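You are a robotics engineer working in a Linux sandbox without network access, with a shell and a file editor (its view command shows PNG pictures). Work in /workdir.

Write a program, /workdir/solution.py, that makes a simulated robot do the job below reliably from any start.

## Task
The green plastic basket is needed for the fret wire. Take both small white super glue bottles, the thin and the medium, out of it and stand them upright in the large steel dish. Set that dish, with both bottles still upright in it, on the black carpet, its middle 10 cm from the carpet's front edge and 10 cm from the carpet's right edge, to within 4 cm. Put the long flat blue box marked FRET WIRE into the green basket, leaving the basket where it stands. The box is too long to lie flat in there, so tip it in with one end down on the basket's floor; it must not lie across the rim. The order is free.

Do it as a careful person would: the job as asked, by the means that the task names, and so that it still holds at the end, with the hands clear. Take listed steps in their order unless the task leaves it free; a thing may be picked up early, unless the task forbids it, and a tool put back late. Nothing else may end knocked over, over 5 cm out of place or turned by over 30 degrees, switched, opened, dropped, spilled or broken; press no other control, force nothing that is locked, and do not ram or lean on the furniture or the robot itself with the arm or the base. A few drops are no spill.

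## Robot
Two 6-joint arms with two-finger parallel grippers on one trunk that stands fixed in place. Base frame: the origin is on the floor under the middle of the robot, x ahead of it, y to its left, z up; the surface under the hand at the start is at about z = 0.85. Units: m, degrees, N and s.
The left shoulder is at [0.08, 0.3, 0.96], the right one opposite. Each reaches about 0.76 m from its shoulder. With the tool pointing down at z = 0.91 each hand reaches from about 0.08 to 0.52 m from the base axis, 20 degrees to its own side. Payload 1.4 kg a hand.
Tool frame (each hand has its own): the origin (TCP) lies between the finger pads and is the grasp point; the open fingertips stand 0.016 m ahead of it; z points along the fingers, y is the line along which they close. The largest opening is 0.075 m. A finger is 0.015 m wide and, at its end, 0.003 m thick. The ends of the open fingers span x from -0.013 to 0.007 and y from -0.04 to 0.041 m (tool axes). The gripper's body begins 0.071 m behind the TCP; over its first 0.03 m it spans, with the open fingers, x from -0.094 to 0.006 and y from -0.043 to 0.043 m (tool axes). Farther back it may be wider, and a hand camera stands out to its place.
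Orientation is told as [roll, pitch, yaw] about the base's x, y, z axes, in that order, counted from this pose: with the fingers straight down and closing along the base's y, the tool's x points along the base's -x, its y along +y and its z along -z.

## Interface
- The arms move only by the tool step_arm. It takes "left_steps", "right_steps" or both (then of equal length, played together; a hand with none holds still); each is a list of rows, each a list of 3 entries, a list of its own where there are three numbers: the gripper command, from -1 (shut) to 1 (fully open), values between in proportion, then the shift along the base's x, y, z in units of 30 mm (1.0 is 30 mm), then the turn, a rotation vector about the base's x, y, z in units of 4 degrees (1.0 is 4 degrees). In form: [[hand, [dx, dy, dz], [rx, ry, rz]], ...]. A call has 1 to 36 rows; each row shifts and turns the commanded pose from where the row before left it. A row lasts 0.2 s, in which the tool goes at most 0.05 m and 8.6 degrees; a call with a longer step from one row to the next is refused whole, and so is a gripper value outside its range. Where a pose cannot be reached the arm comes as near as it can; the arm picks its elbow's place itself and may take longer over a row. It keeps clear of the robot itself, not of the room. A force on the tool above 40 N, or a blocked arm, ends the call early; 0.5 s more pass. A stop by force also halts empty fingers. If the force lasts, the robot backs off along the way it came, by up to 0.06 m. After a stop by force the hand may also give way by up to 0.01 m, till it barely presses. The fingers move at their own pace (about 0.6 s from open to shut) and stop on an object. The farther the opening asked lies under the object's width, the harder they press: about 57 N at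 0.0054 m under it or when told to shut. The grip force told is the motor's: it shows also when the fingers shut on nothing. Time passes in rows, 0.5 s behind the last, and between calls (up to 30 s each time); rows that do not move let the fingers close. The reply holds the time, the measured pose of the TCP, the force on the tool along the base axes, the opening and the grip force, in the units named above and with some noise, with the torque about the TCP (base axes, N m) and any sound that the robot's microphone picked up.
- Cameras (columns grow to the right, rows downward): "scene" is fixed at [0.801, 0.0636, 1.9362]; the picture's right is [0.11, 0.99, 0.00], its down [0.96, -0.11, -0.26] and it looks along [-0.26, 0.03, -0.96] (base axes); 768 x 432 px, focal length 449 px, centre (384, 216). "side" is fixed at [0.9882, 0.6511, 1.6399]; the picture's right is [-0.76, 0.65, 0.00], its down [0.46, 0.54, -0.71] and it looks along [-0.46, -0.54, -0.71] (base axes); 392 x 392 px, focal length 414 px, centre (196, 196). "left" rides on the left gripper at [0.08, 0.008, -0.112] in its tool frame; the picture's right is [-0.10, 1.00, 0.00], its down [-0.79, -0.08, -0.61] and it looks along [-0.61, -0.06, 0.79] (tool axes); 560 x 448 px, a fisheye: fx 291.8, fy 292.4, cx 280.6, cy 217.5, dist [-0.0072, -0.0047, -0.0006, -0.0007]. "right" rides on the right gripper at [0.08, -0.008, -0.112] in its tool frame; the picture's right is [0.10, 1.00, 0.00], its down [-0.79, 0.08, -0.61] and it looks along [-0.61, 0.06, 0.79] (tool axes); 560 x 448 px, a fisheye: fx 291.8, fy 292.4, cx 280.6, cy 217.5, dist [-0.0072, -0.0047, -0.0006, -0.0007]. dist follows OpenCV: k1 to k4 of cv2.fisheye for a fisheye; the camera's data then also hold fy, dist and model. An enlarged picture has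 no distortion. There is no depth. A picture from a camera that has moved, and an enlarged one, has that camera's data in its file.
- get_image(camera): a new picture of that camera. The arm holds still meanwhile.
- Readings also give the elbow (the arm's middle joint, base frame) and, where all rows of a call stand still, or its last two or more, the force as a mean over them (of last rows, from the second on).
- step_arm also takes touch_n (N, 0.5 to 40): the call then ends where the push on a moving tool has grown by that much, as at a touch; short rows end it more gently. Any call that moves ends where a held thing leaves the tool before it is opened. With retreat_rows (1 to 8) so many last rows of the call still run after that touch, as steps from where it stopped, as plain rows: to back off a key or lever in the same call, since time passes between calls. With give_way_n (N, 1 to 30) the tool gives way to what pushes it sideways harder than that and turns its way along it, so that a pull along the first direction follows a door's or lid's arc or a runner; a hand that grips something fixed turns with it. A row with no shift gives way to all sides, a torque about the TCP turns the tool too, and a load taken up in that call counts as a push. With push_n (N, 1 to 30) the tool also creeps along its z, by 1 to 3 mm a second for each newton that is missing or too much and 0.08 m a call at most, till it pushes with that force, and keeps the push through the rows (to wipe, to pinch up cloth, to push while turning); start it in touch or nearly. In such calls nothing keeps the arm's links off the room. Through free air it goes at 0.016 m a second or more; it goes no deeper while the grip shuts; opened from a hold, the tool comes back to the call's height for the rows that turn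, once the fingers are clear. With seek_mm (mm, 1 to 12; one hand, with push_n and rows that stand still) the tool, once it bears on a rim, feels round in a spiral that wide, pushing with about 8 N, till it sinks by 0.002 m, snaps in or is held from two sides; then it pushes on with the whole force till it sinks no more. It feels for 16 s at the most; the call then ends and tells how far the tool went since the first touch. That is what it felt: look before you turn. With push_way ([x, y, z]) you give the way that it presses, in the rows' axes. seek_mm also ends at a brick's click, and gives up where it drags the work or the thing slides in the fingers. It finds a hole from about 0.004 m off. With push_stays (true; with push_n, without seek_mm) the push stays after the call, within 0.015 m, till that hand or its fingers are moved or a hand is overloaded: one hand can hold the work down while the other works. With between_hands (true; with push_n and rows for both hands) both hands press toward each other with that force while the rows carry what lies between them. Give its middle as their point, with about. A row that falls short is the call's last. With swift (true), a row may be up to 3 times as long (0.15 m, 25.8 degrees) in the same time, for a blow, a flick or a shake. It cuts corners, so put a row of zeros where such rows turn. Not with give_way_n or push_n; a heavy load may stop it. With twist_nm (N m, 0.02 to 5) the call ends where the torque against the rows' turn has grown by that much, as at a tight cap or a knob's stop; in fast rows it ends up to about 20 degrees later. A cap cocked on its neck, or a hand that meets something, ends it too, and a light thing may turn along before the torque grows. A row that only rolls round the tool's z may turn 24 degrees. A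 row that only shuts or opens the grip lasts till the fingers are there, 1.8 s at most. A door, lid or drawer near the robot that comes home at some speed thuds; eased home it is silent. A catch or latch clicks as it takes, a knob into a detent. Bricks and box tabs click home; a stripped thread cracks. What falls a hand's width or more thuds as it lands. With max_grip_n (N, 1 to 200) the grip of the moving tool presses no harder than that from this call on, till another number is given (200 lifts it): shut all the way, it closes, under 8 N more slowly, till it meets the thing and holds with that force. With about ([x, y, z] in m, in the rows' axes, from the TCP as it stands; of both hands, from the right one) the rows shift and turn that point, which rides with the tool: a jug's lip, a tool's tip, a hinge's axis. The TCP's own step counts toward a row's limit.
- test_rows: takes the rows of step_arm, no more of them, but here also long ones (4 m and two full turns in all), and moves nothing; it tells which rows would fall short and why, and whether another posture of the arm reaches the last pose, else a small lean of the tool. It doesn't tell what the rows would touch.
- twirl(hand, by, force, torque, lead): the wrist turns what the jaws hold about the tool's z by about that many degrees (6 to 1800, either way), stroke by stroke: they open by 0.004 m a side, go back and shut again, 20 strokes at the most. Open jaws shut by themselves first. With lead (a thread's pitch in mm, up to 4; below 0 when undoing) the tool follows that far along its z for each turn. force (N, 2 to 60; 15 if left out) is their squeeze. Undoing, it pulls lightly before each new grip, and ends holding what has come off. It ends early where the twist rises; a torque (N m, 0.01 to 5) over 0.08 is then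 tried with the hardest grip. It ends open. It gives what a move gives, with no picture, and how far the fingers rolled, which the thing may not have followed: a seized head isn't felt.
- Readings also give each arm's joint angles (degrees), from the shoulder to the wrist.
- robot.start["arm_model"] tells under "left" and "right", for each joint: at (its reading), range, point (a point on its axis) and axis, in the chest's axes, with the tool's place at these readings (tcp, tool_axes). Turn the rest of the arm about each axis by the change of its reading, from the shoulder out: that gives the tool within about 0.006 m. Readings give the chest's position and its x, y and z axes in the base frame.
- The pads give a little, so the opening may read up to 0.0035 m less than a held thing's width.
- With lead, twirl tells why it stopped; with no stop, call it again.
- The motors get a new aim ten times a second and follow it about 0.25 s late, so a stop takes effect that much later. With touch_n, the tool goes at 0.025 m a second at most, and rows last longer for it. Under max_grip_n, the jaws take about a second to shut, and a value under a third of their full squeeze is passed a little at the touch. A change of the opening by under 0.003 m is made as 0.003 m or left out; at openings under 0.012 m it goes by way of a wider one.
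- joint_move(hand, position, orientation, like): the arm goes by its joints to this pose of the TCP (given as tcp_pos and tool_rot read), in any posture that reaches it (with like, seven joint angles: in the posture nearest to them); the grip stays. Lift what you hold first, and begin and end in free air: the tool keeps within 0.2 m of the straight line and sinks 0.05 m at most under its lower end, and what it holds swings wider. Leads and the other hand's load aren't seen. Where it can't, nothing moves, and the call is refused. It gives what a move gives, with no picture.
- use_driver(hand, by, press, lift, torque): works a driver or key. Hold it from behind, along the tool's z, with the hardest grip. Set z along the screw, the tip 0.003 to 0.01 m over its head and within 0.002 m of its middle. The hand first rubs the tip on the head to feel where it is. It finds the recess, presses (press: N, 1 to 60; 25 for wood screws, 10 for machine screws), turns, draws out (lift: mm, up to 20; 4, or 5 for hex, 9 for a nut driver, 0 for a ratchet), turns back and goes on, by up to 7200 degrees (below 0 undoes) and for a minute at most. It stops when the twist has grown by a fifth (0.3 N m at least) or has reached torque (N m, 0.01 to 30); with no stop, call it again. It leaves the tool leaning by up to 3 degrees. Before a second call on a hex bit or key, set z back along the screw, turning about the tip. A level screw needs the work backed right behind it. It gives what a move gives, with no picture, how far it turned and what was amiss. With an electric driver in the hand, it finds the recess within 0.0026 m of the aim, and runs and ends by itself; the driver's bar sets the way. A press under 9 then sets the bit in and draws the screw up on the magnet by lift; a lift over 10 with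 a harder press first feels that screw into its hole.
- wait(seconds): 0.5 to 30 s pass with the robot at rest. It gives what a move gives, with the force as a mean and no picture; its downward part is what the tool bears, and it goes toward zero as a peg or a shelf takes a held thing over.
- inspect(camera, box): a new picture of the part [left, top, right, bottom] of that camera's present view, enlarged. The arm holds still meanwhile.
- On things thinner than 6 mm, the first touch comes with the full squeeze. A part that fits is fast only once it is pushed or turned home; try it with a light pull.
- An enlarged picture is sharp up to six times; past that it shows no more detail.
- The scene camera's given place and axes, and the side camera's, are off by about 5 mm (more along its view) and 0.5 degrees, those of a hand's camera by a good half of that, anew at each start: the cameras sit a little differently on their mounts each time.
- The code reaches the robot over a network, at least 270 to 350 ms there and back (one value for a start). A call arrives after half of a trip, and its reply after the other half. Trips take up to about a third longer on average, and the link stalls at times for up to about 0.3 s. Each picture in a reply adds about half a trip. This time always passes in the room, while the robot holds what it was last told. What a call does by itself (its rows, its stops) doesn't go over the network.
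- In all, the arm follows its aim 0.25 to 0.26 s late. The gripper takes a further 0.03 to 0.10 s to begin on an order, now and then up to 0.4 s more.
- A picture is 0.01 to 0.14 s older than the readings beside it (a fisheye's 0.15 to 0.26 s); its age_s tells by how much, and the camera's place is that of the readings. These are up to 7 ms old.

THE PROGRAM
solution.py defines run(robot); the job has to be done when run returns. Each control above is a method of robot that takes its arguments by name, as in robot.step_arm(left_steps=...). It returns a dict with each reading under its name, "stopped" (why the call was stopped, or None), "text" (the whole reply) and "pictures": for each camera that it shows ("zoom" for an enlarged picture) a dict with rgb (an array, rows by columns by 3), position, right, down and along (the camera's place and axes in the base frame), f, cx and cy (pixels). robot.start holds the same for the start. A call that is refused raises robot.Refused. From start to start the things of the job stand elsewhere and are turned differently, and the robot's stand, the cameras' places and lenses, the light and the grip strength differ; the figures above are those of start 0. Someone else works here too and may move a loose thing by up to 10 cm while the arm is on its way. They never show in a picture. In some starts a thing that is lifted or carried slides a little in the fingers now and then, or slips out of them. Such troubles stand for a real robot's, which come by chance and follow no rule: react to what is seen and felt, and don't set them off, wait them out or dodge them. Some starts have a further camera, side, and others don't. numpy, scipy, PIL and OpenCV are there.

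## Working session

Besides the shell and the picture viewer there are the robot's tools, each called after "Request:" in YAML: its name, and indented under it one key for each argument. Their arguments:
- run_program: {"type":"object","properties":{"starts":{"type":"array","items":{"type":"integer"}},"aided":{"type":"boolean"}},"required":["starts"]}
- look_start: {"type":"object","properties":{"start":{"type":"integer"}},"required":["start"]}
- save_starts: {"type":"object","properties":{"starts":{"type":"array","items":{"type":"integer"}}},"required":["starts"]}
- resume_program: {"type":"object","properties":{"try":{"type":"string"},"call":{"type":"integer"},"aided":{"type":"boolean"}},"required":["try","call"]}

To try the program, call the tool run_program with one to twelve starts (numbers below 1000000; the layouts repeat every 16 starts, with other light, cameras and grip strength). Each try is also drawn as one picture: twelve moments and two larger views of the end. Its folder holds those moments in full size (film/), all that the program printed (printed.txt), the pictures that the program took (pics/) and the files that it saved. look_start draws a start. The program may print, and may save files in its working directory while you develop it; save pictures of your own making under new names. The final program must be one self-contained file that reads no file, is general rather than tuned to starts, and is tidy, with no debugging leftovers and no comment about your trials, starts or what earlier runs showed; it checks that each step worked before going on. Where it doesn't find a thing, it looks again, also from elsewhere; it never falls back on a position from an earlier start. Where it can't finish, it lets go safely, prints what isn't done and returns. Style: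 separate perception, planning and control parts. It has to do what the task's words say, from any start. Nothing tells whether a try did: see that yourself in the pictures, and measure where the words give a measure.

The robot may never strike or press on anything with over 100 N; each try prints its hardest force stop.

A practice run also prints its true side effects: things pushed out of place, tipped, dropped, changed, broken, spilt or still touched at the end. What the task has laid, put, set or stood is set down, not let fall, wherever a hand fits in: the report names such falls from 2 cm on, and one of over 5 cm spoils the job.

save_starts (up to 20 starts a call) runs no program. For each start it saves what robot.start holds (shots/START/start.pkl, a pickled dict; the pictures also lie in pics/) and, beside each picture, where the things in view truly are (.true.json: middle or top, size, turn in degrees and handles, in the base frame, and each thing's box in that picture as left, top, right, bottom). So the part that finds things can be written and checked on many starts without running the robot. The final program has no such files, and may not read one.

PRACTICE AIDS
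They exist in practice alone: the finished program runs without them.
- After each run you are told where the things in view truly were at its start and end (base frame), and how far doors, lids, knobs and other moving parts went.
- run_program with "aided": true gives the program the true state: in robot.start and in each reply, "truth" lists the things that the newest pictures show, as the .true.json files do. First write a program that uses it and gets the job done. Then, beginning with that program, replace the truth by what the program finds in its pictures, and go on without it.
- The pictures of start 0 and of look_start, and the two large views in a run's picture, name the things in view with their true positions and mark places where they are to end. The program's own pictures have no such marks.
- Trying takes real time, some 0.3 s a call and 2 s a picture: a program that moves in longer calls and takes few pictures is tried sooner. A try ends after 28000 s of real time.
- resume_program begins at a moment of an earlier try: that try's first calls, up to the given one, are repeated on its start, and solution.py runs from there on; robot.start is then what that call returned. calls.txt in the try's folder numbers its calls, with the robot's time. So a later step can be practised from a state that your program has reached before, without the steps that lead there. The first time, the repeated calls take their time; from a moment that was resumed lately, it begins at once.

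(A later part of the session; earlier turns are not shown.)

```bash
cd /workdir && wc -l dev/parts/*.py && cat dev/parts/a_common.py && cat dev/parts/e_task.py
```

```text
  358 dev/parts/a_common.py
  269 dev/parts/b2_finding.py
  294 dev/parts/b_perception.py
  477 dev/parts/c_planning.py
  159 dev/parts/d_control.py
  253 dev/parts/e_task.py
 1810 total
"""Move two glue bottles from a basket into a dish, set the dish on the carpet and
tip the fret wire box into the basket.

The file has five parts: geometry, perception, planning, control and the job itself.
Lengths are in metres and angles in radians unless a name says otherwise.
"""
from contextlib import suppress
from dataclasses import dataclass, replace
from itertools import permutations
from typing import Callable

import cv2
import numpy as np
from scipy import ndimage
from scipy.spatial.transform import Rotation

# ======================================================================================
# Geometry: poses and the shapes of the things and of the hand
# ======================================================================================

BENCH_Z = 0.85
CARPET_THICKNESS = 0.006
GOAL_FROM_EDGES = 0.10
UP = np.array([0.0, 0.0, 1.0])
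TOOL_DOWN = np.diag([-1.0, 1.0, -1.0])
FULL_OPENING = 0.075
DEG = np.pi / 180
X, Y, Z = 0, 1, 2


def turn(axis, angle):
    """Rotation matrices about one of the coordinate axes."""
    angle = np.asarray(angle, float)
    i, j = (axis + 1) % 3, (axis + 2) % 3
    rot = np.zeros(angle.shape + (3, 3))
    rot[..., axis, axis] = 1
    rot[..., i, i] = rot[..., j, j] = np.cos(angle)
    rot[..., j, i] = np.sin(angle)
    rot[..., i, j] = -np.sin(angle)
    return rot


def spin(vector):
    """The rotation matrix of a rotation vector."""
    return Rotation.from_rotvec(vector).as_matrix()


def spin_of(rot):
    """The rotation vector of a rotation matrix."""
    return Rotation.from_matrix(rot).as_rotvec()


def vec(x, y, z=0.0):
    """Stack coordinates, which may be arrays, into points."""
    return np.stack(np.broadcast_arrays(x, y, z), -1).astype(float)


def length(vectors):
    return np.linalg.norm(vectors, axis=-1)


def wrapped(angle, period=2 * np.pi):
    return (angle + period / 2) % period - period / 2


class Pose:
    """A place and an orientation, or a whole array of them."""

    def __init__(self, pos=(0.0, 0.0, 0.0), rot=np.eye(3)):
        pos, rot = np.asarray(pos, float), np.asarray(rot, float)
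        shape = np.broadcast_shapes(pos.shape[:-1], rot.shape[:-2])
        self.pos = np.broadcast_to(pos, shape + (3,))
        self.rot = np.broadcast_to(rot, shape + (3, 3))

    def __getitem__(self, index):
        return Pose(self.pos[index], self.rot[index])

    def __matmul__(self, other):
        return Pose(self.pos + (self.rot @ other.pos[..., None])[..., 0], self.rot @ other.rot)

    def inverse(self):
        back = np.swapaxes(self.rot, -1, -2)
        return Pose(-(back @ self.pos[..., None])[..., 0], back)

    def place(self, points):
        """Points given in this frame, told in the outer frame."""
        return points @ np.swapaxes(self.rot, -1, -2) + self.pos[..., None, :]

    def shifted(self, by):
        return Pose(self.pos + by, self.rot)

    def backed(self, distance):
        """Drawn back along its own z axis."""
        return self.shifted(-distance * self.rot[..., Z])

    def raised(self, distance):
        """Moved as nearly upward as it can without leaving its own x-z plane."""
        way = UP - self.rot[..., Y] * self.rot[..., Z, Y, None]
        return self.shifted(distance * way / (length(way)[..., None] + 1e-9))

    @property
    def yaw(self):
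        return np.arctan2(self.rot[..., Y, X], self.rot[..., X, X])


def line(*stops):
    """Closely spaced poses along straight lines through the given poses."""
    pos, rot = [stops[0].pos[None]], [stops[0].rot[None]]
    for a, b in zip(stops, stops[1:]):
        swing = spin_of(b.rot @ a.rot.T)
        count = int(max(length(b.pos - a.pos) / 0.008, length(swing) / (3 * DEG))) + 1
        share = np.linspace(0, 1, count + 1)[1:, None]
        pos.append(a.pos + share * (b.pos - a.pos))
        rot.append(spin(share * swing) @ a.rot)
    return Pose(np.concatenate(pos), np.concatenate(rot))


def both(a, b):
    """Signed distance to the overlap of two regions that meet at right angles."""
    return np.hypot(np.maximum(a, 0), np.maximum(b, 0)) + np.minimum(np.maximum(a, b), 0)


def ring(radius, z, count):
    angle = np.arange(count) * 2 * np.pi / count
    return vec(radius * np.cos(angle), radius * np.sin(angle), z)


def grid(*axes):
    """Every combination of the given values, as one flat array for each axis."""
    return [values.ravel() for values in np.meshgrid(*axes, indexing="ij")]


def balls(points, radius):
    """Rows of x, y, z and radius: the form in which moving shapes are tested."""
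    return np.column_stack([points, np.broadcast_to(radius, len(points))])


@dataclass(eq=False)
class Thing:
    """A loose thing. Its frame lies in the middle of its underside, z up, x lengthwise."""

    pose: Pose

    @property
    def xy(self):
        return self.pose.pos[:2]

    def distance(self, points):
        """Signed distance from points in the base frame to the thing's surface."""
        local = (points - self.pose.pos) @ self.pose.rot
        return self.local_distance(local[..., X], local[..., Y], local[..., Z])


class Basket(Thing):
    NAME = "basket"
    LENGTH, WIDTH, HEIGHT, WALL, FLOOR, CORNER = 0.13, 0.10, 0.07, 0.003, 0.004, 0.008

    def encloses(self, points):
        """Whether points lie within the rim, as seen from above."""
        local = (points - self.pose.pos) @ self.pose.rot
        return (abs(local[..., X]) < self.LENGTH / 2) & (abs(local[..., Y]) < self.WIDTH / 2)

    def local_distance(self, x, y, z):
        outside = both(abs(x) - self.LENGTH / 2, abs(y) - self.WIDTH / 2)
        wall = both(abs(outside + self.WALL / 2) - self.WALL / 2, z - self.HEIGHT)
        return np.minimum(wall, both(outside, z - self.FLOOR))


class Dish(Thing):
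    NAME = "dish"
    RIM_RADIUS, FOOT_RADIUS, HEIGHT, WALL, FLOOR = 0.074, 0.064, 0.042, 0.005, 0.014
    LENGTH = 2 * FOOT_RADIUS
    BALLS = np.vstack([balls(ring(RIM_RADIUS - 0.004, HEIGHT - 0.004, 28), 0.004),
                       balls(ring(FOOT_RADIUS - 0.004, 0.004, 20), 0.004)])

    @classmethod
    def wall_radius(cls, z):
        """Radius of the middle of the flared wall."""
        return cls.FOOT_RADIUS + (cls.RIM_RADIUS - cls.FOOT_RADIUS) * z / cls.HEIGHT - cls.WALL / 2

    def encloses(self, points):
        """Whether points lie within the rim, as seen from above."""
        return length(points[..., :2] - self.xy) < self.RIM_RADIUS - 0.002

    def local_distance(self, x, y, z):
        radius = np.hypot(x, y)
        across = abs(radius - self.wall_radius(np.minimum(z, self.HEIGHT))) - self.WALL / 2
        return np.minimum(both(across, z - self.HEIGHT), both(radius - self.FOOT_RADIUS, z - self.FLOOR))


class Bottle(Thing):
    NAME = "bottle"
    LENGTH, HEIGHT = 0.028, 0.112
    STAGES = ((0.014, 0.0, 0.059), (0.0095, 0.059, 0.075), (0.004, 0.075, 0.112))
    BALLS = np.vstack([balls(ring(0.011, 0.003, 8), 0.003),
                       balls(vec(0, 0, [0.014, 0.03, 0.046]), 0.014),
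                       balls(vec(0, 0, [0.066, 0.083, 0.096, 0.108]), [0.0095, 0.005, 0.004, 0.004])])

    @property
    def upright(self):
        return self.pose.rot[Z, Z] > np.cos(10 * DEG)

    def stands_in(self, vessel):
        return self.upright and vessel.encloses(self.pose.pos)

    def local_distance(self, x, y, z):
        radius = np.hypot(x, y)
        return np.min([both(radius - r, np.maximum(low - z, z - high)) for r, low, high in self.STAGES], 0)


class Box(Thing):
    NAME = "box"
    LENGTH, WIDTH, HEIGHT = 0.16, 0.05, 0.014
    BALLS = balls(vec(*grid(np.linspace(-0.077, 0.077, 12), [-0.022, 0, 0.022], [0.003, 0.011])), 0.003)

    @property
    def flat(self):
        return self.pose.rot[Z, Z] > np.cos(4 * DEG)

    def tipped_into(self, basket):
        """Whether one end is down on the basket's floor."""
        ends = self.pose.place(vec([-self.LENGTH / 2, self.LENGTH / 2], 0))
        foot = ends[ends[:, Z].argmin()]
        return not self.flat and basket.encloses(foot) and foot[Z] < basket.pose.pos[Z] + 0.02

    def local_distance(self, x, y, z):
        outside = both(abs(x) - self.LENGTH / 2, abs(y) - self.WIDTH / 2)
        return both(outside, abs(z - self.HEIGHT / 2) - self.HEIGHT / 2)


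@dataclass
class Carpet:
    """The carpet's front right corner; x runs back along its right edge, y along its front."""

    NAME = "carpet"
    pose: Pose

    @property
    def goal(self):
        return self.pose.place(vec([GOAL_FROM_EDGES], GOAL_FROM_EDGES))[0]

    def depth(self, points):
        """How far points lie inside the carpet's edges; negative beside it."""
        local = (points - self.pose.pos) @ self.pose.rot
        return -both(-local[..., X], -local[..., Y])

    def ground(self, points):
        """Height of the bench or the carpet under points."""
        return BENCH_Z + CARPET_THICKNESS * (self.depth(points) > 0)


@dataclass
class Room:
    """The carpet and the loose things, as far as they are known."""

    carpet: Carpet
    things: list

    def all(self, *kinds):
        return [thing for thing in self.things if isinstance(thing, kinds)]

    def one(self, kind):
        return next(iter(self.all(kind)), None)

    def without(self, *things):
        return Room(self.carpet, [thing for thing in self.things if thing not in things])

    def plus(self, *things):
        return Room(self.carpet, self.things + list(things))

    @property
    def complete(self):
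        return [len(self.all(kind)) for kind in (Basket, Dish, Box, Bottle)] == [1, 1, 1, 2]

    @property
    def vessels(self):
        return self.all(Basket, Dish)

    def group(self, thing):
        """The vessel that a thing is, or is in, and all that is in it; else the thing alone."""
        for vessel in self.vessels:
            if vessel is thing or vessel.encloses(thing.pose.pos):
                return [vessel] + [other for other in self.all(Bottle, Box) if vessel.encloses(other.pose.pos)]
        return [thing]

    def floor(self, points):
        """Height of what lies under points: the bench, the carpet or a vessel's floor."""
        height = self.carpet.ground(points)
        for vessel in self.vessels:
            height = np.where(vessel.encloses(points), vessel.pose.pos[Z] + vessel.FLOOR, height)
        return height

    def clearance(self, poses, shape, ground=True):
        """Least gap between a shape of balls at each pose and the things and the ground."""
        points = poses.place(shape[:, :3])
        gap = np.full(points.shape[:-1], 1.0)
        if ground:
            gap = points[..., Z] - (self.carpet.ground(points) if self.carpet else BENCH_Z)
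        for thing in self.things:
            near = (abs(points - thing.pose.pos) < 0.16).all(-1)
            gap[near] = np.minimum(gap[near], thing.distance(points[near]))
        return (gap - shape[:, 3]).min(-1)


class Hand:
    """The gripper's shape in the tool frame."""

    TIP = 0.016
    FRONT_EDGE = 0.007
    BODY_CORNERS = vec(*grid([-0.09, 0.006], [-0.045, 0.045], [-0.071, -0.12]))

    @staticmethod
    def back_edge(from_tip):
        return -0.003 - 0.63 * from_tip - 6.0 * np.maximum(from_tip - 0.06, 0) ** 2 * 2

    @staticmethod
    def thickness(from_tip):
        return 0.003 + 0.18 * from_tip

    @classmethod
    def fingers(cls, opening):
        rows = []
        for from_tip in (0.0015, 0.008, 0.016, 0.026, 0.037, 0.05, 0.065, 0.082, 0.098):
            radius = cls.thickness(from_tip) / 2
            back, front = cls.back_edge(from_tip) + radius, cls.FRONT_EDGE - radius
            x = np.linspace(back, front, int((front - back) / 0.016) + 2)
            for side in (-1, 1):
                rows.append(balls(vec(x, side * (opening / 2 + radius), cls.TIP - from_tip), radius))
        return np.vstack(rows)

    @classmethod
    def shape(cls, opening):
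        palm = vec(*grid(np.linspace(-0.082, -0.006, 5), np.linspace(-0.033, 0.033, 5), [-0.083]))
        wrist = vec(-0.044, 0, [-0.115, -0.145, -0.175, -0.21])
        stalk = vec(np.linspace(0.0, 0.07, 6), 0, np.linspace(-0.135, -0.126, 6))
        camera = vec([0.088], 0, -0.122)
        return np.vstack([cls.fingers(opening), balls(palm, 0.014), balls(wrist, 0.04),
                          balls(stalk, 0.016), balls(camera, 0.029)])


@dataclass
class HandError:
    """How the true hand differs from its reading: shifted, and turned about the TCP."""

    shift: np.ndarray
    twist: np.ndarray

    @classmethod
    def none(cls):
        return cls(np.zeros(3), np.zeros(3))

    def true(self, reading):
        return Pose(reading.pos + self.shift, spin(self.twist) @ reading.rot)

    def reading(self, true, share=1.0):
        return Pose(true.pos - self.shift, spin(-share * self.twist) @ true.rot)


# ======================================================================================
# The job: look, choose the next step, carry it out, and look again
# ======================================================================================

GOAL_TOLERANCE = 0.032
MOST_STEPS = 18
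MOST_STAGINGS = 3


@dataclass
class Handling:
    """How a kind of thing is taken and let go."""

    approach: Callable
    force: float
    widths: tuple
    release: tuple
    sag: float = 0.0


HANDLING = {
    Bottle: Handling(bottle_approach, 15, (0.022, 0.032), (0.037, BOTTLE_OPENING)),
    Dish: Handling(dish_approach, 40, (0.0015, 0.012), (0.015, DISH_OPENING), sag=0.014),
    Box: Handling(box_approach, 25, (0.044, 0.055), (BOX_RELEASE_OPENING,)),
}


class Job:
    def __init__(self, robot):
        self.eyes = Eyes(robot)
        self.arms = {side: Arm(robot, side) for side in ("left", "right")}
        self.kins = {side: arm.kin for side, arm in self.arms.items()}
        self.room = Room(None, [])
        self.bare = np.zeros((0, 3))
        self.stagings = 0

    # ---- looking ---------------------------------------------------------------------

    def park(self):
        for arm in self.arms.values():
            if not arm.parked:
                arm.travel(self.room, arm.kin.parked, speed=0.16)

    def viewpoints(self):
        """The cameras in the order in which they are tried; a hand's is first held over the bench."""
        yield from (camera for camera in ("scene", "side", "scene") if camera in self.eyes.balances)
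        for side, arm in self.arms.items():
            lookout = Pose([0.34, arm.kin.base[Y] / 2, 1.08], turn(Y, -10 * DEG) @ TOOL_DOWN)
            arm.travel(self.room, arm.joints_for(lookout))
            yield side
            self.park()

    def survey(self):
        """With the arms out of the way, find everything anew."""
        self.park()
        room = Room(self.room.carpet, [])
        for camera in self.viewpoints():
            overview = self.eyes.overview(camera)
            room = self.eyes.search(camera, overview, room)
            if camera == "scene" and room.one(Dish):
                self.bare = bare_places(overview, room.carpet, room.one(Dish))
            if room.complete:
                break
        self.room = room

    def align(self, arm, target, allowed, load=None):
        """Correct the hand's error by its camera's view of target; tell whether that is where it was."""
        view = self.eyes.hand_view(arm.side, arm.reading, arm.width, load)
        error, qualities = measure_hand(view, arm.reading, arm.error, self.room.group(target), self.room.vessels)
        change = length(error.shift - arm.error.shift)
        print('   align', target.NAME, (error.shift * 1000).round(1), np.degrees(error.twist).round(1), 'change %.1f' % (change * 1000), np.round(qualities, 2))
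        if qualities[0] < 0.5 or change > allowed:
            return False
        arm.error = error
        return True

    # ---- taking, carrying and setting down -------------------------------------------

    def take(self, arm, thing, plan):
        """Go to a thing, looking twice on the way, and grip it."""
        handling, tool = HANDLING[type(thing)], plan.start @ plan.grip
        far, near = handling.approach(tool)
        arm.open(plan.opening)
        arm.travel(self.room, arm.joints_for(far))
        for allowed in (0.035, 0.012):
            if not self.align(arm, thing, allowed):
                raise Setback(f"the {thing.NAME} is no longer where it was seen")
            arm.settle(near)
        if isinstance(thing, Box) and thing.flat:
            arm.lower_onto(tool)
        else:
            arm.settle(tool, 0.04)
        arm.shut(handling.force)
        print('   width', arm.width)
        if not handling.widths[0] < arm.width < handling.widths[1]:
            arm.open(plan.opening)
            arm.glide(near, far, speed=0.05)
            raise Setback(f"the fingers missed the {thing.NAME}")

    def carry_bottle(self, arm, plan):
        load, dish = in_hand(Bottle, plan.grip), self.room.one(Dish)
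        high, low = bottle_descent(plan.goal @ plan.grip)
        arm.travel(self.room, arm.joints_for(high), load, speed=0.1)
        if dish.encloses(plan.goal.pos) and not self.align(arm, dish, 0.025, load):
            raise Setback("the dish is no longer where it was seen")
        arm.glide(high, low, speed=0.05)
        return plan.grip

    def carry_dish(self, arm, plan):
        tools = plan.route @ plan.grip
        arm.settle(tools[0], 0.025)
        arm.carry(tools, 0.05)
        return plan.grip

    def carry_box(self, arm, plan):
        basket = self.room.one(Basket)
        arm.travel(self.room, arm.joints_for(box_descent(plan.goal @ plan.grip)), in_hand(Box, plan.grip), speed=0.1)
        grip, quality = measure_grip(self.eyes.hand_view(arm.side, arm.reading, arm.width), arm.reading, Box, plan.grip)
        tool = plan.goal @ grip
        if quality < SURE or arm.kin.reach(tool, box_descent(tool)) < 0:
            grip = plan.grip
        if not self.align(arm, basket, 0.016, in_hand(Box, grip)) and not self.eyes.confirms(basket):
            raise Setback("the basket is no longer where it was seen")
        arm.settle(box_descent(plan.goal @ grip))
        return grip

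    def set_down(self, arm, kind, place, grip):
        """Lower the held thing until it is borne, open the fingers and draw back."""
        handling = HANDLING[kind]
        arm.lower_onto(place @ grip, handling.sag)
        for opening in handling.release:
            arm.open(opening)
        arm.glide(*handling.approach(arm.tool)[::-1], speed=0.05)

    def move(self, thing, plan):
        """Carry out a transfer; if that fails with the thing in hand, put it back."""
        arm, kind = self.arms[plan.side], type(thing)
        riding = self.room.group(thing) if kind is Dish else [thing]
        height = DISH_CARRY_HEIGHT if kind is Dish else lift_height(self.room, thing)
        self.take(arm, thing, plan)
        error_at_start, self.room = arm.error, self.room.without(*riding)
        try:
            if kind is not Dish:
                arm.lift(height)
            grip = {Bottle: self.carry_bottle, Dish: self.carry_dish, Box: self.carry_box}[kind](arm, plan)
            self.set_down(arm, kind, plan.goal, grip)
        except Setback:
            if arm.holds():
                arm.error = error_at_start
                above = (plan.start @ plan.grip).shifted(height * UP)
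                arm.travel(self.room, arm.joints_for(above), in_hand(kind, plan.grip), speed=0.06)
                self.set_down(arm, kind, plan.start, plan.grip)
                self.room = self.room.plus(*riding)
            raise
        moved = plan.goal @ plan.start.inverse()
        self.room = self.room.plus(*(type(rider)(plan.goal if rider is thing else moved @ rider.pose) for rider in riding))

    def withdraw(self):
        """After a setback, lower whatever is still held until it is borne, and lift the hand clear."""
        for arm in self.arms.values():
            if arm.holds():
                with suppress(Setback):
                    arm.lower_onto(arm.tool.shifted(-0.014 * UP), deepest=0.15)
                arm.open(min(arm.width + 0.012, FULL_OPENING))
            if not arm.parked:
                arm.lift(0.07, 0.05)

    # ---- choosing --------------------------------------------------------------------

    def undone(self):
        """What the last survey shows is still to be done."""
        room = self.room
        basket, dish, box = room.one(Basket), room.one(Dish), room.one(Box)
        checks = {
            "both bottles upright in the dish": dish and sum(b.stands_in(dish) for b in room.all(Bottle)) == 2,
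            "the dish at its place on the carpet": dish and length(dish.xy - room.carpet.goal[:2]) < GOAL_TOLERANCE,
            "the box tipped into the basket": box and basket and box.tipped_into(basket),
        }
        return [name for name, done in checks.items() if not done]

    def choose_bottle(self, dish, waiting):
        room, arms = self.room, self.kins
        spots = spot_merits(arms, room, dish, len(waiting) > 1)
        order = max(permutations(waiting), key=lambda order: filling_merits(arms, room, order, dish.pose.pos[None])[0])
        for bottle in order:
            plan = plan_bottle(arms, room, bottle, dish, spots)
            if not bottle.upright and (plan is None or plan.merit < spots.max() - 5):
                plan = best_of([plan, plan_relay(arms, room, bottle, dish, spots, self.bare)])
            if plan:
                return bottle, plan
        return None

    def choose_staging(self, dish, to_beat):
        """A move of the dish to a place that suits the rest of the job better, if there is one."""
        plan = self.stagings < MOST_STAGINGS and plan_dish_staging(self.kins, self.room, dish, self.bare)
        return (dish, plan) if plan and plan.merit - 0.3 > to_beat else None

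    def choose_for_dish(self, dish):
        """The next step toward a filled dish at its goal, or None."""
        room, arms = self.room, self.kins
        waiting = [bottle for bottle in room.all(Bottle) if not bottle.stands_in(dish)]
        if not waiting and length(dish.xy - room.carpet.goal[:2]) < GOAL_TOLERANCE:
            return None
        final = plan_dish_to_goal(arms, room.without(*waiting), dish)
        if not waiting:
            return (dish, final) if final else self.choose_staging(dish, -np.inf)
        if len(room.group(dish)) == 1 and not self.stagings:
            merit = final.merit + filling_merit(arms, room, waiting, dish.pose.pos[None])[0] if final else -np.inf
            print('   direct merit %.2f' % merit)
            staging = merit < -2.5 and self.choose_staging(dish, merit)
            if staging:
                return staging
        return self.choose_bottle(dish, waiting) or self.choose_staging(dish, -np.inf)

    def choose_for_box(self, box, basket):
        if box.tipped_into(basket) or any(basket.encloses(bottle.pose.pos) for bottle in self.room.all(Bottle)):
            return None
        plan = plan_box(self.kins, self.room, box, basket)
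        return plan and (box, plan)

    def choose(self):
        """The thing to move next and the plan for it, or None."""
        basket, dish, box = (self.room.one(kind) for kind in (Basket, Dish, Box))
        return dish and self.choose_for_dish(dish) or box and basket and self.choose_for_box(box, basket)

    def work(self):
        for arm in self.arms.values():
            arm.lift(0.12, 0.11)
        self.survey()
        for _ in range(MOST_STEPS):
            step = self.choose()
            if not step:
                break
            thing, plan = step
            try:
                self.move(thing, plan)
                self.stagings += isinstance(thing, Dish) and length(plan.goal.pos - self.room.carpet.goal) > GOAL_TOLERANCE
            except Setback as setback:
                print(f"Setback: {setback}.")
                self.withdraw()
            self.survey()


def run(robot):
    job = Job(robot)
    try:
        job.work()
    except (Setback, robot.Refused) as setback:
        print(f"Giving up: {setback}.")
        with suppress(Setback, robot.Refused):
            job.withdraw()
    undone = job.undone()
    print("Not done: " + "; ".join(undone) + "." if undone else "The job is done.")
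```

```bash
cd /workdir && cat dev/parts/d_control.py dev/wrap.py dev/build.sh
```

```text
# ======================================================================================
# Control: moving the soft arms, gripping and setting down
# ======================================================================================

class Setback(Exception):
    """A step did not go as planned; the job looks again and plans anew."""


class Arm:
    """One arm. Its joints trail their aim by a band of friction, so the aim is led by as much."""

    FRICTION_BAND = np.radians([0.22, 0.7, 0.35, 0.25, 0.33, 0.25])
    ROW_SECONDS, ROW_SHIFT, ROW_TURN, MOST_ROWS = 0.2, 0.03, 4 * DEG, 36
    TURN_SPEED = 24 * DEG
    BORNE = 0.010

    def __init__(self, robot, side):
        self.robot, self.side = robot, side
        self.kin = Kinematics(robot.start["arm_model"][side], np.array(robot.start["chest position"]))
        self.error = HandError.none()
        self.read(robot.start)
        self.opening = self.width
        self.aim = self.joints
        self.lead = np.zeros(6)

    def read(self, reply):
        turned = Rotation.from_euler("xyz", reply[f"{self.side}_tool_rot"], degrees=True)
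        self.reading = Pose(reply[f"{self.side}_tcp_pos"], turned.as_matrix() @ TOOL_DOWN)
        self.joints = self.kin.joints(self.reading)
        self.width = reply[f"{self.side}_grip_width"]

    @property
    def tool(self):
        """The best estimate of the tool's true pose."""
        return self.error.true(self.reading)

    @property
    def parked(self):
        return abs(self.joints - self.kin.parked).max() < 5 * DEG

    def joints_for(self, tools):
        """Joint angles for true tool poses; the hand's twist is made up for as far as the joints allow."""
        for share in (1.0, 0.7, 0.4, 0.0):
            joints = self.kin.joints(self.error.reading(tools, share))
            if (self.kin.spare(joints) > 0.8 * DEG).all():
                return joints
        if (self.kin.spare(joints) > -2 * DEG).all():
            return np.clip(joints, *(self.kin.limits + [0.8 * DEG, -0.8 * DEG]).T)
        raise Setback(f"the {self.side} arm cannot reach the pose")

    def send(self, steps, **options):
        command = float(np.clip(2 * self.opening / FULL_OPENING - 1, -1, 1))
        rows = [[command, (shift / self.ROW_SHIFT).tolist(), (swing / self.ROW_TURN).tolist()]
                for shift, swing in steps]
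        reply = self.robot.step_arm(**{f"{self.side}_steps": rows}, **options)
        self.read(reply)
        if reply["stopped"]:
            self.aim = self.joints + self.lead
            raise Setback(f"the {self.side} arm {reply['stopped']}")

    def follow(self, path, speed=0.11, pressing=False):
        """Run along a path of joint angles, starting and ending gently.

        While pressing on something, the arm's falling short is not taken for an error of aim.
        """
        tools = self.kin.tool(path)
        swings = length(spin_of(tools.rot[1:] @ np.swapaxes(tools.rot[:-1], 1, 2)))
        seconds = np.maximum(length(np.diff(tools.pos, axis=0)) / speed, swings / self.TURN_SPEED)
        seconds = np.concatenate([[0], np.cumsum(seconds + 1e-6)])
        share = np.linspace(0, 1, int(seconds[-1] / self.ROW_SECONDS) + 3)
        moments = seconds[-1] * (share - 0.4 * np.sin(2 * np.pi * share) / (2 * np.pi))
        wanted = np.column_stack([np.interp(moments, seconds, angles) for angles in path.T])
        aims, leads = [self.aim], [self.lead]
        for before, after in zip(wanted, wanted[1:]):
            leads.append(np.clip(leads[-1] + 4 * (after - before), -self.FRICTION_BAND, self.FRICTION_BAND))
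            aim = after + leads[-1]
            aims.append(np.clip(aim, *self.kin.limits.T))
        tools = self.kin.tool(np.array(aims))
        steps = list(zip(np.diff(tools.pos, axis=0), spin_of(tools.rot[1:] @ np.swapaxes(tools.rot[:-1], 1, 2))))
        for first in range(0, len(steps), self.MOST_ROWS):
            last = min(first + self.MOST_ROWS, len(steps))
            self.aim, self.lead = aims[last], leads[last]
            self.send(steps[first:last])
        if not pressing:
            self.aim = self.aim + 0.5 * (self.joints + self.lead - self.aim)

    def trace(self, tools, speed=0.11):
        """Run through an array of true tool poses."""
        self.follow(np.vstack([self.joints, self.joints_for(tools)[1:]]), speed)

    def glide(self, *stops, speed=0.11):
        """Go in straight lines through true tool poses."""
        self.trace(line(self.tool, *stops), speed)

    def carry(self, tools, speed):
        """Run through poses piece by piece, so that the sag under a load is made up for on the way."""
        for first in range(0, len(tools.pos) - 1, 6):
            self.trace(tools[first:first + 7], speed)

    def settle(self, target, speed=0.06):
        """Glide to a pose, and correct what the friction and the weight of a load leave over."""
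        for _ in range(4):
            self.glide(target, speed=speed)
            miss = length(self.tool.pos - target.pos)
            if miss < 0.0025:
                break
            if miss > 0.025 and self.opening > 0:
                raise Setback(f"the {self.side} arm is held back")

    def travel(self, room, end, load=None, speed=0.12):
        """Go through free air to the joint angles end; load gives the balls of what is held."""
        shape = Hand.shape(max(self.width, self.opening))
        if load is not None:
            shape = np.vstack([shape, load])
        path = free_path(self.kin, room, shape, self.joints, end)
        if path is None:
            raise Setback(f"the {self.side} arm finds no clear way")
        self.follow(path, speed)

    def lift(self, height, speed=0.07):
        self.follow(self.kin.lift(self.joints, height), speed)

    def open(self, opening):
        self.opening = opening
        self.send([(np.zeros(3), np.zeros(3))])

    def shut(self, force):
        self.opening = 0.0
        self.send([(np.zeros(3), np.zeros(3))] * 2, max_grip_n=force)

    def holds(self):
        """Whether there is something between the shut fingers."""
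        if self.opening == 0:
            self.send([(np.zeros(3), np.zeros(3))] * 3)
        return self.opening == 0 and self.width > 0.0015

    def lower_onto(self, target, sag=0.0, deepest=0.03):
        """Lower the tool to target and on, until something bears it.

        The arm then falls short of its aim: by its friction, and by the sag that a load had caused.
        """
        self.settle(target.shifted(0.014 * UP), speed=0.04)
        wanted = self.joints
        lags = []
        for depth in np.arange(-0.006, deepest + sag, 0.004):
            below = target.shifted(-depth * UP)
            path = joint_line(wanted, self.joints_for(below))
            self.follow(path, speed=0.02, pressing=True)
            wanted = path[-1]
            lags.append(round(1000 * (self.tool.pos[Z] - below.pos[Z])))
            if self.tool.pos[Z] - below.pos[Z] > self.BORNE + sag:
                print('   borne at %.4f' % (self.tool.pos[Z] - target.pos[Z]), lags)
                eased = 0.7 * self.BORNE / (self.BORNE + sag)
                self.follow(joint_line(wanted, wanted + eased * (self.joints - wanted)), 0.02, pressing=True)
                self.aim = self.joints + self.lead
                return
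        raise Setback(f"the {self.side} hand feels no ground")




# ---------------- dev wrapper ----------------
import pickle, time
np.set_printoptions(precision=3, suppress=True, linewidth=200)
LOG = []
import builtins
_dbg = open('debug.txt', 'w')
def print(*a, **k):
    builtins.print(*a, **k, file=_dbg, flush=True)
    if str(a[0]).startswith(('Setback', 'Giving', 'Not done', 'The job')): builtins.print(str(a[0])[:110])
BAL = {}
def _brief(truth):
    return ' | '.join(f"{t['name'][:5]} {t['centre']} y{t['yaw']:.0f} t{t['tilt']}" for t in truth if 'centre' in t and any(n in t['name'] for n in ('glue bottle', 'steel', 'battery box', 'fret')))
class Spy:
    def __init__(s, robot): s.r = robot; s.start = robot.start; s.Refused = robot.Refused; s.tag = ''; s.n = 0; s.aided = 'truth' in robot.start
    def step_arm(s, **k): s.n += 1; return s.r.step_arm(**k)
    def keep(s, reply, name, **k):
        p = dict(reply['pictures'][name]); p['rgb'] = cv2.imencode('.png', p['rgb'])[1]
        LOG.append(dict(tag=s.tag, camera=name, pic=p, truth=reply.get('truth'), call=s.n, **k)); return reply
    def get_image(s, camera): s.n += 1; return s.keep(s.r.get_image(camera=camera), camera)
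    def inspect(s, camera, box): s.n += 1; return s.keep(s.r.inspect(camera=camera, box=box), 'zoom')
    def truth(s, tag):
        if s.aided: s.tag = tag; print('   TRUE', tag, _brief(s.get_image('scene')['truth']))
def _wrap(cls, name, before=None, after=None):
    f = getattr(cls, name)
    def g(self, *a, **k):
        if before: before(self, *a, **k)
        r = f(self, *a, **k)
        if after: after(self, r, *a, **k)
        return r
    setattr(cls, name, g)
def _told(job, r):
    print('SURVEY call', SPY.n, ' '.join('%s%s%s' % (t.NAME[:3], t.xy, '' if t.pose.rot[2, 2] > .999 else 't%.0f' % np.degrees(np.arccos(t.pose.rot[2, 2]))) for t in job.room.things), 'goal', job.room.carpet.goal[:2])
    for e in LOG[::-1]:
        if e['camera'] == 'scene':
            if e['truth']: print('   TRUE', _brief(e['truth']))
            break
def _plan(job, step):
    if not step: return
    thing, plan = step; a = plan.start @ plan.grip; b = plan.goal @ plan.grip; k = job.kins[plan.side]
    print('PLAN', thing.NAME, plan.side, 'merit %.2f' % plan.merit, 'open', plan.opening, 'tilt %.0f' % np.degrees(np.arccos(-a.rot[2, 2])), np.degrees(k.joints(a)).round(), '->', plan.goal.pos, np.degrees(k.joints(b)).round(), '' if plan.route is None else 'top %.3f' % plan.route.pos[:, 2].max(), 'cpu %.0f' % time.process_time())
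def _aligned(job, r, arm, target, *a, **k):
    LOG[-1].update(tag='align ' + target.NAME, reading=(np.array(arm.reading.pos), np.array(arm.reading.rot)), width=arm.width, side=arm.side, ok=r,
                   error=(arm.error.shift, arm.error.twist), things=[(type(t).__name__, np.array(t.pose.pos), np.array(t.pose.rot)) for t in job.room.things])
_wrap(Job, 'survey', lambda j: setattr(SPY, 'tag', 'survey'), _told)
_wrap(Job, 'work', lambda j: BAL.update(j.eyes.balances))
_wrap(Job, 'choose', None, _plan)
_wrap(Job, 'align', None, _aligned)
_wrap(Arm, 'lower_onto', lambda a, *x, **k: a.opening == 0 and SPY.truth('above'), lambda a, *x, **k: a.opening == 0 and SPY.truth('down'))
_wrap(Job, 'withdraw', lambda j: SPY.truth('setback'))
_run = run
def run(robot):
    global SPY
    SPY = Spy(robot)
    try: _run(SPY)
    finally:
        LOG.append(dict(tag='end', camera='', balances=BAL))
        pickle.dump(LOG, open('log.pkl', 'wb'))
cd /workdir/dev
cat parts/a_common.py parts/b_perception.py parts/b2_finding.py > ../solution.py
printf '\n\n' >> ../solution.py
cat parts/c_planning.py parts/d_control.py parts/e_task.py >> ../solution.py
[ "$1" = final ] || cat wrap.py $2 >> ../solution.py
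python3 -m py_compile ../solution.py && wc -l ../solution.py
```

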